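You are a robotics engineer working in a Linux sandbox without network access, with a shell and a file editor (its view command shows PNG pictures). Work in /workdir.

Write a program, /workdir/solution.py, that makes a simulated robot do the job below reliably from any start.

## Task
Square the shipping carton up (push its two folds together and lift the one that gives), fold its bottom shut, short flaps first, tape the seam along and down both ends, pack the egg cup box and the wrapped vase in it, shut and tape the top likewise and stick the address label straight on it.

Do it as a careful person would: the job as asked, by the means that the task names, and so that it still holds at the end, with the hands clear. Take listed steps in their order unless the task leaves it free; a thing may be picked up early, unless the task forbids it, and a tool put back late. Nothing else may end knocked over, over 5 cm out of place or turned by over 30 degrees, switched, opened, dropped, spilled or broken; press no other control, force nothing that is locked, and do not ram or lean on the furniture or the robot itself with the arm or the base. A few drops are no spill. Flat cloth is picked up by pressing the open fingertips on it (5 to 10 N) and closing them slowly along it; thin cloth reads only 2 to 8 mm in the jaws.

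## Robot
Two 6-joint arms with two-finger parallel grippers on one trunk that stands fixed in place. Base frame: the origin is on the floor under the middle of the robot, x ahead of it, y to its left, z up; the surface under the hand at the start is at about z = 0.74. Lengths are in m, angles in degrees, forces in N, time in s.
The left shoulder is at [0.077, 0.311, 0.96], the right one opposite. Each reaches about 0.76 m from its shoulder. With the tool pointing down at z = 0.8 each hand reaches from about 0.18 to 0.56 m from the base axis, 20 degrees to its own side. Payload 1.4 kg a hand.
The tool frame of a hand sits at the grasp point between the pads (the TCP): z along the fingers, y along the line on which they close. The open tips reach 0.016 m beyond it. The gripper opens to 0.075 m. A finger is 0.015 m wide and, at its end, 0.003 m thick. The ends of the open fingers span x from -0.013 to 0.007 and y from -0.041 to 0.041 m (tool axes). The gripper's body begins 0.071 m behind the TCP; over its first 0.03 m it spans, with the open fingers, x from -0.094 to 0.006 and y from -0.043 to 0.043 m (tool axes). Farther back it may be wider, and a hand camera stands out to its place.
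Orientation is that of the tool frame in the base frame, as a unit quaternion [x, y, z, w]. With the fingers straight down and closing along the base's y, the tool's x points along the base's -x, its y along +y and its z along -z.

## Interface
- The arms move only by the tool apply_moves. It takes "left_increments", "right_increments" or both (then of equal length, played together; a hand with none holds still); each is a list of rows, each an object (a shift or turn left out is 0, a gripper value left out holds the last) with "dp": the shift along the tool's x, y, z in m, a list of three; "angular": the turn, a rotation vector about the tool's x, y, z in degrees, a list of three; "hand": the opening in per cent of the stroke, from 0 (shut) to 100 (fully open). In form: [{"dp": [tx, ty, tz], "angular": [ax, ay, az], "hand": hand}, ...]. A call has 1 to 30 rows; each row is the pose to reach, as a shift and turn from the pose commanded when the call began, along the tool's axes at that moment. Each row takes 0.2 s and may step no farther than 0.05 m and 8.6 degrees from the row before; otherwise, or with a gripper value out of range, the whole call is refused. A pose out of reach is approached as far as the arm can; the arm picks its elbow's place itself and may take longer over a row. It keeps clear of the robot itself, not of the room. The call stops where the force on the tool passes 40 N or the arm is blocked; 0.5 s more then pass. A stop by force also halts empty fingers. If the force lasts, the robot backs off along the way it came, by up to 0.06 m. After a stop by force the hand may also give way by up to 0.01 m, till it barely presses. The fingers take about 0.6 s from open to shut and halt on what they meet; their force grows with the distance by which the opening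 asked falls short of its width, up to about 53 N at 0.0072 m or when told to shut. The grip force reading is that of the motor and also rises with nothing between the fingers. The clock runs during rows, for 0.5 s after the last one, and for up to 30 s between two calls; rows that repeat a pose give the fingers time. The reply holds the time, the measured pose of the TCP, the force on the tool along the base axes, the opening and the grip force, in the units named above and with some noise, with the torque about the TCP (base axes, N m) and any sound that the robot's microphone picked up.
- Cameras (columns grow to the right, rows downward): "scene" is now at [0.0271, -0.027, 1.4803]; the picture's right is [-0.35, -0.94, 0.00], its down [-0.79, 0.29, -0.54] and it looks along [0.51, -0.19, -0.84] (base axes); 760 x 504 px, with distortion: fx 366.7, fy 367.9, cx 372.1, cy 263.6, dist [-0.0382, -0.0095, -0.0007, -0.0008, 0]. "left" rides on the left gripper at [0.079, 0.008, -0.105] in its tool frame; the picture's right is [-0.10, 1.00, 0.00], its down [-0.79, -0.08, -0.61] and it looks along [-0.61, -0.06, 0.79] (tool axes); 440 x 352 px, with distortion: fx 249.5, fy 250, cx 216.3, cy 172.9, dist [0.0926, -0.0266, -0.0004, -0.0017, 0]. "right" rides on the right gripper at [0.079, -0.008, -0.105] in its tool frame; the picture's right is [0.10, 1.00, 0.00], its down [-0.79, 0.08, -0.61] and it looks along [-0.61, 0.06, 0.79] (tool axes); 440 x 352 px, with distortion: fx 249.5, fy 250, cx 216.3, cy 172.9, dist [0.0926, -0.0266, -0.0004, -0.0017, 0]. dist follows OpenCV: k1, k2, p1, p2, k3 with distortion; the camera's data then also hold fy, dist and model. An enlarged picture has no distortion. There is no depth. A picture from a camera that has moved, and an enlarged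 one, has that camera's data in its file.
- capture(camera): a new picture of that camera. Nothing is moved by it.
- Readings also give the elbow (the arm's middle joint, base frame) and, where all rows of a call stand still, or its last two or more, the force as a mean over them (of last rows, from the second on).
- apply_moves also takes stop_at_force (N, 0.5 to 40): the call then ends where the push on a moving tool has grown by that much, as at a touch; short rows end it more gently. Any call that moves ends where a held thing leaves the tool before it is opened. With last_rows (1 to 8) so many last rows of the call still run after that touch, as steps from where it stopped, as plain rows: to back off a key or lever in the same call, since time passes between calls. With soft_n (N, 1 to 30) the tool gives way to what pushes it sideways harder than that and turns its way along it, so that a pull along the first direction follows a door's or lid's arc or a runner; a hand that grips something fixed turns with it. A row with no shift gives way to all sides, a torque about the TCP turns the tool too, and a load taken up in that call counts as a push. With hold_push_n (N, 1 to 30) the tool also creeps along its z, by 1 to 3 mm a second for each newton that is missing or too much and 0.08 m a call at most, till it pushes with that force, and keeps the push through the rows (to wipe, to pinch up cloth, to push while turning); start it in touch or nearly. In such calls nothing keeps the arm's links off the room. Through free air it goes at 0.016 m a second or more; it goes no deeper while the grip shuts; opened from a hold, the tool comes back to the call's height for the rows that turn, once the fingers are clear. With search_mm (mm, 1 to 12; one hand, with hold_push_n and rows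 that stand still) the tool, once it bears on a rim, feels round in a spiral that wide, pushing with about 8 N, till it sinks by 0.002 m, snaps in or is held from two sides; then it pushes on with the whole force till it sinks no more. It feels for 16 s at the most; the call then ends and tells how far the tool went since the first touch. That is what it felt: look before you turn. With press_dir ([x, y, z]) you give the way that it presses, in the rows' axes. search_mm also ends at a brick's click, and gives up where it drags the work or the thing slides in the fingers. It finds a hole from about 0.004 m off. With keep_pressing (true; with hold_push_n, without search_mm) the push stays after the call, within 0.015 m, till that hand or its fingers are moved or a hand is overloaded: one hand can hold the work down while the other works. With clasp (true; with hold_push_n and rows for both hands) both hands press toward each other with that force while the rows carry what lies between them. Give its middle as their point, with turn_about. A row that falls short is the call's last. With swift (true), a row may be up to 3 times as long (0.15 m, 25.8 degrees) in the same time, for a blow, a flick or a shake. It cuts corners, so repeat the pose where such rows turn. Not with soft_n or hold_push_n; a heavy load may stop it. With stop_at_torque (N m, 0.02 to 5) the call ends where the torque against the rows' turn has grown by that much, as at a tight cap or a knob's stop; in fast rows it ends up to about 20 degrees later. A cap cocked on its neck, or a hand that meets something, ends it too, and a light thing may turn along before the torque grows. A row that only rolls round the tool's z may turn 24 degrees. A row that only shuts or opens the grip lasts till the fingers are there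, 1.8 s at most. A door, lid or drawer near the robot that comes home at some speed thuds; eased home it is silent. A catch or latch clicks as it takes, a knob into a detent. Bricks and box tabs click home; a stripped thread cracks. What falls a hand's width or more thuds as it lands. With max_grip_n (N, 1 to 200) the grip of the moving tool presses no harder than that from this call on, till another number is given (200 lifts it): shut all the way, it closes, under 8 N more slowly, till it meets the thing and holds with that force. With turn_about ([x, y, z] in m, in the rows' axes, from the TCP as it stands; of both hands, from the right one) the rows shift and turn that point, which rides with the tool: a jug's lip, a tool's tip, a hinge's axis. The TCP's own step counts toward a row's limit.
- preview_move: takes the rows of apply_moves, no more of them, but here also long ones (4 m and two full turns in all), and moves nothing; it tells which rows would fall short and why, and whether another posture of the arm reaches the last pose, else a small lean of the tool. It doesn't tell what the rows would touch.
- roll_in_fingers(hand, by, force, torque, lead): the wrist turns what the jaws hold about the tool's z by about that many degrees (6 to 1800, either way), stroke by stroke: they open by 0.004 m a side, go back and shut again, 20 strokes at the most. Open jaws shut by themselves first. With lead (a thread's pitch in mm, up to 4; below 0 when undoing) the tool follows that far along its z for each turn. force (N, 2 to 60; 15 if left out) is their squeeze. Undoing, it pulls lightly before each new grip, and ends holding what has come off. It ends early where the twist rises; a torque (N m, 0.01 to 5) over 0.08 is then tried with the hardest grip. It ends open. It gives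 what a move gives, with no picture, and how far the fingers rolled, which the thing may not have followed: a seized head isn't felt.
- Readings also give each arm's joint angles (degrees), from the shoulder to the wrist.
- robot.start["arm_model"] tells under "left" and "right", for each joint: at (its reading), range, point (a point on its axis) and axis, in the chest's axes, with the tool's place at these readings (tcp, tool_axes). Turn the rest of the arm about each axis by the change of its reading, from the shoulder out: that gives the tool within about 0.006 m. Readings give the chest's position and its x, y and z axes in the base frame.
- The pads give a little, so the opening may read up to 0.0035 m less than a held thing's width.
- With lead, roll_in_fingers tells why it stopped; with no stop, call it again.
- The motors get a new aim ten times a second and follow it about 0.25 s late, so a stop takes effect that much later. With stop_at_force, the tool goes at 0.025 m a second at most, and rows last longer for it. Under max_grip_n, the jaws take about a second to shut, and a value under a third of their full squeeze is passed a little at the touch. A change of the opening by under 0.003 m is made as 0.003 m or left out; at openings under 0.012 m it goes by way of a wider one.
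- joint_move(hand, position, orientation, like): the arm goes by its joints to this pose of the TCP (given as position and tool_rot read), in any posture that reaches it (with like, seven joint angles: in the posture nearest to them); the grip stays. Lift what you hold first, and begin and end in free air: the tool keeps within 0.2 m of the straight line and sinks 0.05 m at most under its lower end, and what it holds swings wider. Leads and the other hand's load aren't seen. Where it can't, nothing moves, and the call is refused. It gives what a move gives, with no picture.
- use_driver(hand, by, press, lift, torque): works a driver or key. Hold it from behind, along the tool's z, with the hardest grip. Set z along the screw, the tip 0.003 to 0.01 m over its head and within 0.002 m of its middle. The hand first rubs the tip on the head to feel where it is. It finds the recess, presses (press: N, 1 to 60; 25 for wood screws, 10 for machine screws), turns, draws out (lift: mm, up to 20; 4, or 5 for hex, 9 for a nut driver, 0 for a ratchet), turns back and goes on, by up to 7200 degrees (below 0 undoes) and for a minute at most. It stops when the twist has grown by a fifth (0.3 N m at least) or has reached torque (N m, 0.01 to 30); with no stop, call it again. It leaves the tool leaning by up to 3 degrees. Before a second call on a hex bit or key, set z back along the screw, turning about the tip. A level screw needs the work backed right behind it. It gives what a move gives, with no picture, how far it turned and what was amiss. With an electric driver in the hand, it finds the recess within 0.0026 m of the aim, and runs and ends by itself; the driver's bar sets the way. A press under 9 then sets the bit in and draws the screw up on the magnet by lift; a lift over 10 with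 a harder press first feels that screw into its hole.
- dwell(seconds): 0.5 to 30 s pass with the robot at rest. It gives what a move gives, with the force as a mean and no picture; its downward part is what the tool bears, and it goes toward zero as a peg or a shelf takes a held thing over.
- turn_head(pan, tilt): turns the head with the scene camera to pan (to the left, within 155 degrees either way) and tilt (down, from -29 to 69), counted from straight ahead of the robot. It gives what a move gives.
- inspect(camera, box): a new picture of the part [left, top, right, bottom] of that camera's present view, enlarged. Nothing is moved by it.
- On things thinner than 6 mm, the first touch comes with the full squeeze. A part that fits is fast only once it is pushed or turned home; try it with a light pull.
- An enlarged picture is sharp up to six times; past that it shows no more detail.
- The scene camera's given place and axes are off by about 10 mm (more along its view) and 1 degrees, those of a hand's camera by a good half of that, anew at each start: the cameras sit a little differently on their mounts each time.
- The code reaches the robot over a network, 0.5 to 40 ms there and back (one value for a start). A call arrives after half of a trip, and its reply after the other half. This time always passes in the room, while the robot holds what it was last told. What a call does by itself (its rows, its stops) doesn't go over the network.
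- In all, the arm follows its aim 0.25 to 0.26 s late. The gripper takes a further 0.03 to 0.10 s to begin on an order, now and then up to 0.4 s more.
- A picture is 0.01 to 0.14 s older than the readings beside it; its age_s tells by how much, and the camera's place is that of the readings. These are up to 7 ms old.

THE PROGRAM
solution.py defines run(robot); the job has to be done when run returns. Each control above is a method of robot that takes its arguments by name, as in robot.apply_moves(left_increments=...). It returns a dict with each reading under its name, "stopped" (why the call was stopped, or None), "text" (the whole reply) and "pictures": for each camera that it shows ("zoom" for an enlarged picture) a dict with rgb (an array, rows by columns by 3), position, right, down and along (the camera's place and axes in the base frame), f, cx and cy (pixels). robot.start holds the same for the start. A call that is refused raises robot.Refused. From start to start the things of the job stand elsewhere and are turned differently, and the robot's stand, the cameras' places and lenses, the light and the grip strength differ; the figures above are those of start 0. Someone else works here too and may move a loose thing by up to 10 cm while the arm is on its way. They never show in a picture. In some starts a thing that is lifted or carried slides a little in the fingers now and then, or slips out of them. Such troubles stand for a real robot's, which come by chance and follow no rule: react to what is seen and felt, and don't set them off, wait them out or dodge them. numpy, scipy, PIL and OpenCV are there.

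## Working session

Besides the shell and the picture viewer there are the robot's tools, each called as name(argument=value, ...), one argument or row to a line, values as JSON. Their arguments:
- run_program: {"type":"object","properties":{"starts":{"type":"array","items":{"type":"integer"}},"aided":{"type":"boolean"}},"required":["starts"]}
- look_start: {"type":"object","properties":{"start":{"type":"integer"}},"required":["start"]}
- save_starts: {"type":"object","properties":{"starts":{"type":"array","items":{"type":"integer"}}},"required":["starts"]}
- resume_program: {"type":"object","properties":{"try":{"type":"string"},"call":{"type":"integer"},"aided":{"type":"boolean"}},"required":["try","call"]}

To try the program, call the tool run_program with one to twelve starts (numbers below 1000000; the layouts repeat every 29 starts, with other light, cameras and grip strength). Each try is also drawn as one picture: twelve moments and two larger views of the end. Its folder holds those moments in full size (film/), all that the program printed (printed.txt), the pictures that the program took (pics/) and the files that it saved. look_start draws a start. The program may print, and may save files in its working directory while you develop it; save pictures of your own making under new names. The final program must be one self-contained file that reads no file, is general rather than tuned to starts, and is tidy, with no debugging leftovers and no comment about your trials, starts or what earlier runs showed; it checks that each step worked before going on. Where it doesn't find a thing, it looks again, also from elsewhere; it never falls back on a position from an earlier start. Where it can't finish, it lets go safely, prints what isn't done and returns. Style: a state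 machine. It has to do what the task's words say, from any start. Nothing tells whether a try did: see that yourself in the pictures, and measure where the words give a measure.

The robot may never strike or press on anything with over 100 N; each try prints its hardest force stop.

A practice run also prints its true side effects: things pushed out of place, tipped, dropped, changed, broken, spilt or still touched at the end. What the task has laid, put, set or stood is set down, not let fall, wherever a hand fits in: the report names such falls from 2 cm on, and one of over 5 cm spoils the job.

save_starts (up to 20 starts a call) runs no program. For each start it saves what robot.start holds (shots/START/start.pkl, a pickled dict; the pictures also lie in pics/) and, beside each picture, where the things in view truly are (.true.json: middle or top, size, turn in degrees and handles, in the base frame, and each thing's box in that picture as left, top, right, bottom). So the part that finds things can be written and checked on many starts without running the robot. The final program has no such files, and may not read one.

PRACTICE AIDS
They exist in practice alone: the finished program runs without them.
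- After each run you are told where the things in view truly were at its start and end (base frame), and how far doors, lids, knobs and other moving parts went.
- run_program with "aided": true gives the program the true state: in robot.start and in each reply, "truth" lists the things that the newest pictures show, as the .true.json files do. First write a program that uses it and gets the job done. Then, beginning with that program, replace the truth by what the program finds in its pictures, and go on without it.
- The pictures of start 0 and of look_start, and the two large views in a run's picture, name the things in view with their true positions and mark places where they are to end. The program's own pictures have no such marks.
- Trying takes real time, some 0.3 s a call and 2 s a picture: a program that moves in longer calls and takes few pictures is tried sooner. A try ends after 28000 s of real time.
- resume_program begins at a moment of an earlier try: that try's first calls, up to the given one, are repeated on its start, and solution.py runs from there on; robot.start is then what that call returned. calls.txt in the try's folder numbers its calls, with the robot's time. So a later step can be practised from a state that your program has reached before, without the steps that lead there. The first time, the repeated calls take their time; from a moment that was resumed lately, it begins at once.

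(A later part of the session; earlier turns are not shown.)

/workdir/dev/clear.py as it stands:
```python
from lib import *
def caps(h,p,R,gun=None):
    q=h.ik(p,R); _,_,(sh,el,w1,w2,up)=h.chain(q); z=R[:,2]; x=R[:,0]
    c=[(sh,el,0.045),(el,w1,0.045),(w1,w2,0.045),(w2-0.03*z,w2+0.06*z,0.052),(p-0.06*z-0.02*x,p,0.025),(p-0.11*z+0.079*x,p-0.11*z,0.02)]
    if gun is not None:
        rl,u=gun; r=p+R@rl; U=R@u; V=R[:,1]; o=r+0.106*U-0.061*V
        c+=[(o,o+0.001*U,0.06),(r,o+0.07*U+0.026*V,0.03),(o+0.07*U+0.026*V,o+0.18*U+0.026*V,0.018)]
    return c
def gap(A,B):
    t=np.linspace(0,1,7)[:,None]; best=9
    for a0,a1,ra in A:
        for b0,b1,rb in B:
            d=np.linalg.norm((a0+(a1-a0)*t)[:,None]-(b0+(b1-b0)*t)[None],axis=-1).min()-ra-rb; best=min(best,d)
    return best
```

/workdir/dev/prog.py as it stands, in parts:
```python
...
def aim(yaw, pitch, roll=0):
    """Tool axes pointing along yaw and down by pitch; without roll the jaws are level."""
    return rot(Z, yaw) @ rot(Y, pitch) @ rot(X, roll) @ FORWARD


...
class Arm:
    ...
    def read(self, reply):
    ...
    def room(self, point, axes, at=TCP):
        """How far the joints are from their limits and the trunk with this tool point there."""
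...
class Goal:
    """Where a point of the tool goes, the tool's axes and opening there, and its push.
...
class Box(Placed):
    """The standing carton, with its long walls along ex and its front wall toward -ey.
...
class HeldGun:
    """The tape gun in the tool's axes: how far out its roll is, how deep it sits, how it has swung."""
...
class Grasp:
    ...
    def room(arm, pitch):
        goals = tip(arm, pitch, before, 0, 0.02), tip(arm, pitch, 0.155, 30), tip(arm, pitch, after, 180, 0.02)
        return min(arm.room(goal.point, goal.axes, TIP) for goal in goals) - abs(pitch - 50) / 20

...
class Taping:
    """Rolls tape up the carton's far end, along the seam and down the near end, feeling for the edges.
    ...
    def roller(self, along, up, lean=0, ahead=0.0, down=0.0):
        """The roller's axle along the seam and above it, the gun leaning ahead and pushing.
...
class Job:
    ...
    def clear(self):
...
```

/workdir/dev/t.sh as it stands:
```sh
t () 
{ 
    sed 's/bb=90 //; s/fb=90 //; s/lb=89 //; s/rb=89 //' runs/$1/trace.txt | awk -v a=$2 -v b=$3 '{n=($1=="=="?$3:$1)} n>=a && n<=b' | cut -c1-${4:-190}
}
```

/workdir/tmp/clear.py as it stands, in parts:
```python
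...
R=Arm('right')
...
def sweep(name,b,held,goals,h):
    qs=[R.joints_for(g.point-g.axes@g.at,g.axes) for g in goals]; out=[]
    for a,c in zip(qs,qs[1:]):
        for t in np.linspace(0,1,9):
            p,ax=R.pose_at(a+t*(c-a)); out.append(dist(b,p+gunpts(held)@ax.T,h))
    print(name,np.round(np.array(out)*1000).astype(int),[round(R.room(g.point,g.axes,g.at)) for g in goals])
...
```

View /workdir/tmp/c.png

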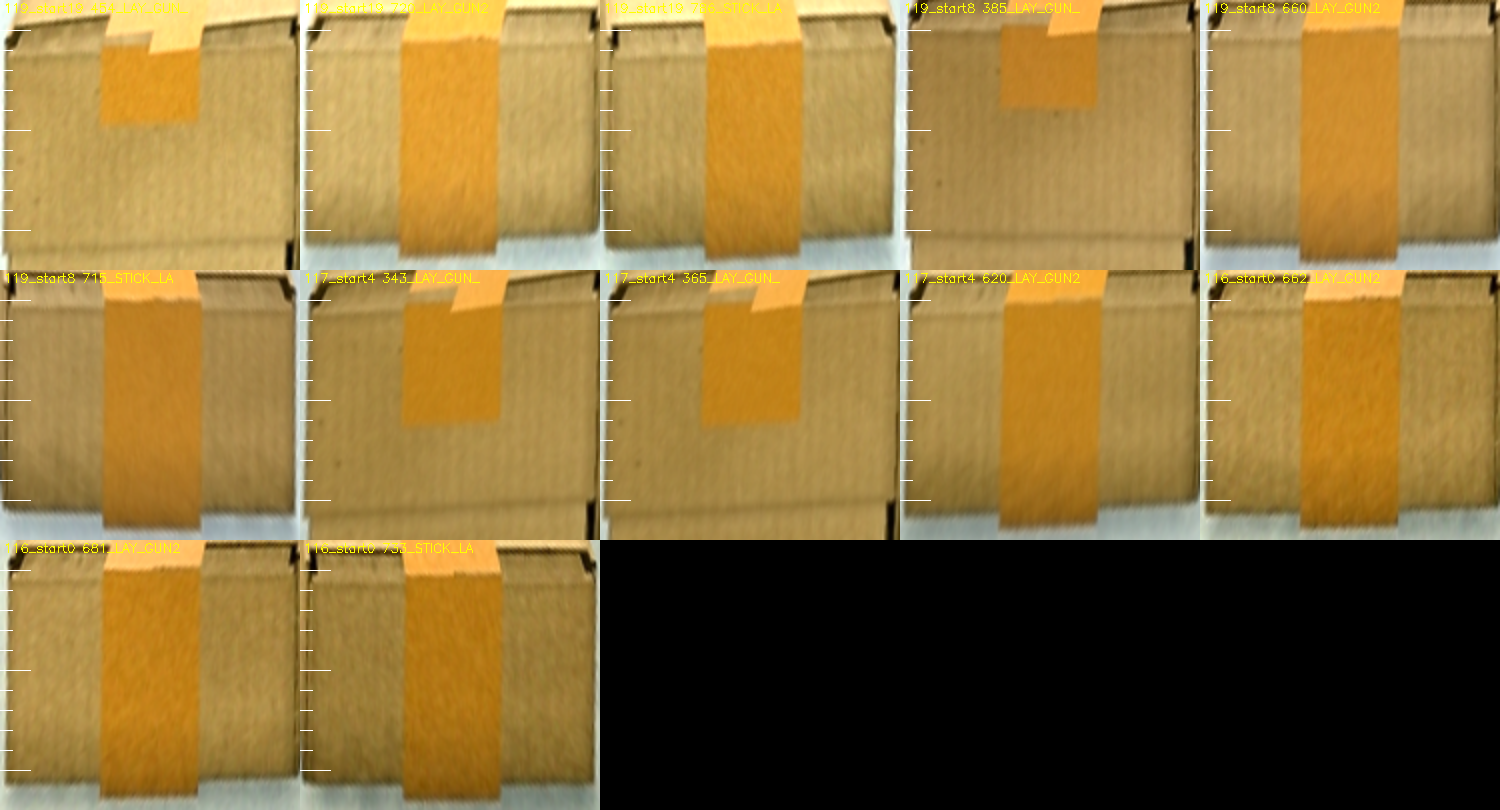

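```bash
cd /workdir; cat > tmp/clear2.py <<'E'
exec(open('tmp/clear.py').read().split("if __name__")[0])
for high in (0.179,0.11):
  for sw in (0,-12,-21,12):
    b=Box(0.45,-0.008,-24,high); held=HeldGun(0.1,-0.01,sw); t=Taping(Rg,b,held)
    via=Goal(np.array([0.42,-0.25,1.15]),aim(45,0))
    sweep(f'off {high} {sw}',b,held,[t.roller(-0.155,0.07,20)[R],via,rest],high)
    for up in (0.02,-0.01,-0.03):
      try: sweep(f'  on {up}',b,held,[rest,t.roller(0.15,up)[R]],high+0.01)
      except Trouble: print('  on',up,'no')
    g=t.roller(0.116,0.02)[R]; print('  edge room',R.room(g.point,g.axes,g.at))
E
python3 tmp/clear2.py
```

```text
off 0.179 0 [ 77  53  45  38  32  33  58  92 129 129 123 118 113 109 104 100  95  91] [41, 27, 38]
  on 0.02 [91 71 55 45 45 43 41 40 37] [38, 30]
  on -0.01 [91 71 54 42 41 39 38 38 35] [38, 30]
  on -0.03 [91 71 54 41 40 38 37 37 35] [38, 30]
  edge room 32.55861284234866
off 0.179 -12 [77 53 44 38 34 33 36 58 91 91 84 79 74 70 66 62 60 58] [38, 27, 38]
  on 0.02 [58 55 61 64 65 63 59 50 37] [38, 6]
  on -0.01 [58 52 53 55 56 53 51 45 35] [38, 22]
  on -0.03 [58 51 50 52 52 49 47 43 35] [38, 29]
  edge room 27.426773295317105
off 0.179 -21 [77 53 43 39 36 33 39 47 70 70 61 53 46 42 41 41 42 45] [37, 27, 38]
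  on 0.02 no
  on -0.01 no
  on -0.03 [45 59 69 73 77 76 69 55 35] [38, -4]
  edge room -90
off 0.179 12 [ 77  51  43  35  33  58  94 131 169 169 163 158 153 148 144 137 129 122] [43, 27, 38]
  on 0.02 [121 102  76  53  39  38  38  37  37] [38, 32]
  on -0.01 [121 101  76  53  38  37  37  37  35] [38, 32]
  on -0.03 [121 101  76  53  38  37  37  36  35] [38, 32]
  edge room 33.79946171408439
off 0.11 0 [ 77  61  62  64  67  72  92 121 154 154 144 135 125 117 109 102  96  91] [41, 27, 38]
  on 0.02 [91 71 54 41 39 38 38 39 37] [38, 30]
  on -0.01 [91 71 53 40 37 36 35 36 35] [38, 30]
  on -0.03 [91 71 53 40 37 36 35 36 35] [38, 30]
  edge room 32.55861284234866
off 0.11 -12 [ 77  61  60  63  67  75  85 102 128 128 118 107  96  85  75  67  62  58] [38, 27, 38]
  on 0.02 [58 50 48 49 49 47 46 43 37] [38, 33]
  on -0.01 [58 49 46 47 45 44 42 40 35] [38, 33]
  on -0.03 [58 49 45 46 43 42 41 40 35] [38, 33]
  edge room 35.49213861629814
off 0.11 -21 [ 77  60  59  63  68  75  88 104 122 122 110  98  86  75  64  56  51  49] [37, 27, 38]
  on 0.02 [46 55 61 64 66 66 61 52 37] [38, 12]
  on -0.01 [46 53 55 58 57 57 54 46 36] [38, 24]
  on -0.03 [46 51 53 55 54 53 51 45 36] [38, 30]
  edge room 31.115753287467356
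off 0.11 12 [ 77  60  60  61  64  84 116 152 190 190 181 172 164 155 148 141 135 130] [36, 27, 38]
  on 0.02 [130 103  76  53  40  41  41  40  37] [38, 30]
  on -0.01 [130 103  76  53  38  38  37  37  35] [38, 25]
  on -0.03 [130 103  76  53  39  38  38  37  35] [38, 22]
  edge room 27.073334875944397
```

```bash
cd /workdir; grep -h "out of reach" runs/11*/texts.txt | cut -c1-260; . dev/t.sh; t 119_start8 195 222 150; cat dev/drytest.py | head -60; cat dev/harness.py
```

```text
357 right hand out of reach, approached as far as the arm can: row 1 (row 1: the arm would meet the other arm; short by 0.031 m and 5.0 degrees)
652 right hand out of reach, approached as far as the arm can: row 2 (row 2: the arm would meet the other arm; short by 0.01 m and 2.0 degrees)
672 right hand out of reach, approached as far as the arm can: row 2 (row 2: the arm is stretched; short by 0.004 m and 0.0 degrees)
387 right hand out of reach, approached as far as the arm can: row 3 (row 3: the arm would meet the other arm; short by 0.006 m and 1.0 degrees)
206 right hand out of reach, approached as far as the arm can: row 1 (row 1: the arm can't take that pose from this posture; short by 0.0 m and 3.0 degrees)
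195 find_tube ([0.421, 0.121], -89) angle 92 err [-0.0, 0.0] -0.1 lw=92 front [0.423, 0.021, 0.742] -89/0
196 stand_up:1544 | r [0.255,-0.056,0.944] d[-3,-2,-3] r1 F[0,1,0] w45.2
197 stand_up:1546 | r [0.269,-0.033,0.883] d[-5,-9,-19] r5 F[1,-1,1] w45.2
198 stand_up:1547 | r [0.275,-0.022,0.909] d[2,2,7] r2 F[0,1,-2] w45.2
199 stand_up:1547 | r [0.275,-0.021,0.911] d[1,3,9] r2 F[1,-1,-1] w45.2
200 stand_up:1547 | r [0.274,-0.022,0.906] d[0,2,4] r1 F[1,-1,1] w45.2
201 stand_up:1548 | r [0.317,0.008,0.887] d[-1,2,-2] r1 F[0,0,1] w45.2
202 stand_up:1549 | r [0.318,0.007,0.889] d[0,0,0] r0 F[0,0,1] w45.2
203 stand_up:1550 | r [0.322,0.01,0.904] d[4,3,15] r4 F[0,0,3] w2.9
204 stand_up:1553 | r [0.486,-0.015,0.971] d[15,3,3] r4 F[-2,-1,-1] w2.9
205 stand_up:1556 | r [0.47,-0.017,0.971] d[-1,1,6] r2 F[2,0,4] w2.9
207 stand_up:1557 | r [0.473,-0.017,0.971] d[2,1,7] r2 F[0,1,0] w38.0
208 recover:2141 | l [0.33,0.36,1.004] d[0,0,0] r0 F[0,0,0] w0.0 | r [0.473,-0.017,0.971] d[0,0,0] r0 F[0,0,0] w38.0
209 recover:2146 | r [0.473,-0.017,0.971] d[0,0,0] r0 F[1,0,-1] w52.9
210 recover:2146 | l [0.321,0.362,1.042] d[3,0,1] r1 F[0,0,-2] w0.0
211 recover:2146 | r [0.473,-0.032,0.999] d[1,-1,-5] r1 F[0,0,-2] w52.9
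212 recover:2146 | l [0.329,0.361,0.998] d[-1,1,-2] r1 F[0,0,1] w0.0 | r [0.329,-0.359,1.003] d[-1,1,3] r0 F[1,0,1] w52.9
== STAND_UP 214
216 find_box ([0.398, 0.0], -89) skew -1 flaps [-0.0, -2.0, -0.0, -4.0] err [-2.0, -0.0] -0.8 lw=88 front [0.328, 0.0, 0.864] -88/90
== FOLD_SHORT 218
219 find_box ([0.398, -0.0], -89) skew -1 flaps [-0.0, -1.0, -0.0, -4.0] err [-2.0, -1.0] -0.8 lw=88 front [0.328, 0.0, 0.864] -88/90
220 fold_short_flaps:1586 | l [0.391,0.157,0.999] d[-1,3,-5] r1 F[-1,0,-1] w0.0 | r [0.402,-0.155,0.999] d[-2,-1,-5] r2 F[-1,0,0] w0.0
221 fold_short_flaps:1587 | l [0.384,0.127,0.957] d[-9,3,-7] r2 F[0,0,-1] w0.0 | r [0.398,-0.126,0.96] d[-6,-2,-4] r2 F[0,-1,1] w0.0
222 fold_short_flaps:1588 | l [0.392,0.135,0.975] d[3,1,-1] r1 F[-1,0,0] w0.0 | r [0.404,-0.134,0.975] d[3,0,-1] r1 F[2,-1,1] w0.0
"run the skills against an ideal robot, print least joint room per source line"
import sys,traceback,collections; sys.path.insert(0,'/workdir/dev')
import prog
from prog import *
class Fake(Rig):
    def __init__(s):
        s.left,s.right=s.arms=Arm('left'),Arm('right'); s.sounds='snap'; s.rooms=collections.OrderedDict()
        for a in s.arms: a.joints=a.solve(np.array([0.33,0.36*a.side,1.0]),aim(-10*a.side,55)); a.reading=(None,a.joints); a.sent=a.joints; a.stay(); a.position,a.axes=a.wanted; a.width=0.004; a.lo,a.hi=a.low,a.high
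    def call(s,*a,**k): return {}
    def heard(s,x): return True
    def _send(s,commands,options):
        f=[f for f in traceback.extract_stack() if f.filename.endswith('prog.py') and f.lineno>Path.row.__code__.co_firstlineno+20]
        for a,rows in commands.items():
            for q,w in rows:
                m=np.r_[q-a.lo,a.hi-q,q[2]-26,max(69+a.side*q[0],35-q[1])]
                if f:
                    k=(f[-1].name,f[-1].lineno,a.name[0]); s.rooms[k]=min(s.rooms.get(k,(99,'')),(round(m.min()),'0- 1- 2- 3- 4- 5- 0+ 1+ 2+ 3+ 4+ 5+ E B'.split()[m.argmin()]))
            a.sent=rows[-1][0]; a.position,a.axes=a.wanted; a.joints=a.solve(*a.wanted)
    def report(s,below=8):
        print('  ',[(k,v) for k,v in s.rooms.items() if v[0]<below]); s.rooms.clear()
def least(f,*a,width=0.004):
    r=Fake(); r.left.width=r.right.width=width
    for arm in r.arms: arm.low=arm.low-30; arm.high=arm.high+30
    try: f(r,*a)
    except Trouble as e: return (-99,'')
    k=min(r.rooms,key=r.rooms.get); return r.rooms[k]+(k[1],k[2])
def t(f,*a,width=0.004):
    r=Fake(); r.left.width=r.right.width=width
    try: f(r,*a)
    except Trouble as e: print('TROUBLE',e,[x.lineno for x in traceback.extract_tb(e.__traceback__)][1:3])
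    print(f.__name__,end=''); r.report()
import re, pickle, json, numpy as np, cv2, os, glob
np.set_printoptions(precision=3,suppress=True,linewidth=170)
class Proxy:
    "counts calls, keeps the newest truth, records replies"
    def __init__(s,robot,n=0):
        s.r=robot; s.n=n; s.truth={}; s.start=robot.start; s.Refused=robot.Refused; s.replay=getattr(robot,'replay',0) is True
        s.log=open('log.state','wb') if not s.replay else None; s.seen=set(); s.texts=open('texts.txt','w',buffering=1) if not s.replay else None; s.take('start',robot.start)
    def take(s,name,r):
        for t in r.get('truth') or []: s.truth[t['name']]=t
        for line in r.get('text','').splitlines():
            if 'leant' in line or 'out of reach' in line: print('  !',s.n,line[:200])
            if 'heard' in line and line.replace('rip','').strip(' ,')[-1]!=':': print('  ~',s.n,line[:120])
        if name in('apply_moves','joint_move') and not s.replay:
            for line in r.get('text','').splitlines():
                key=re.sub(r'[-0-9.,\[\] ]+','#',line)
                if key not in s.seen: s.seen.add(key); print(s.n,line[:300],file=s.texts)
        if s.log:
            k={a:b for a,b in r.items() if a not in('text','arm_model')}
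            k['pictures']={c:dict(p,rgb=p['rgb'][::40,::40].copy(),shape=p['rgb'].shape) for c,p in (r.get('pictures') or {}).items()}
            pickle.dump((name,s.n,k),s.log); s.log.flush()
        s.last=r; return r
    def __getattr__(s,name):
        def f(**k):
            s.n+=1
            return s.take(name,getattr(s.r,name)(**k))
        return f
def replies(folder):
    f=open(folder+'/log.state','rb'); out=[]; files=sorted(glob.glob(folder+'/pics/*_zoom.png'),key=lambda n:int(os.path.basename(n).split('_')[0]))
    while True:
        try: name,n,r=pickle.load(f)
        except EOFError: return out
        for c,p in r['pictures'].items():
            if c=='zoom' and name!='start':
                while files:
                    fn=files.pop(0); im=cv2.imread(fn)[:,:,::-1]
                    if im.shape==p['shape'] and np.abs(im[::40,::40].astype(int)-p['rgb']).mean()<1: p['rgb']=np.ascontiguousarray(im); p['file']=fn; break
                else: return out
            else: p['rgb']=np.zeros(p['shape'],np.uint8)
        out.append((name,n,r))
class Replay:
    replay=True; Refused=KeyError
    def __init__(s,folder): s.all=replies(folder); s.start=s.last=s.all.pop(0)[2]
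    def __getattr__(s,name):
        def f(**k):
            if name!='inspect' and s.all[0][0]=='inspect': return dict(s.last,stopped=None)
            while s.all[0][0]!=name: s.last=s.all.pop(0)[2]
            r=s.all.pop(0)[2]
            if name!='inspect': s.last=r
            return r
        return f
```

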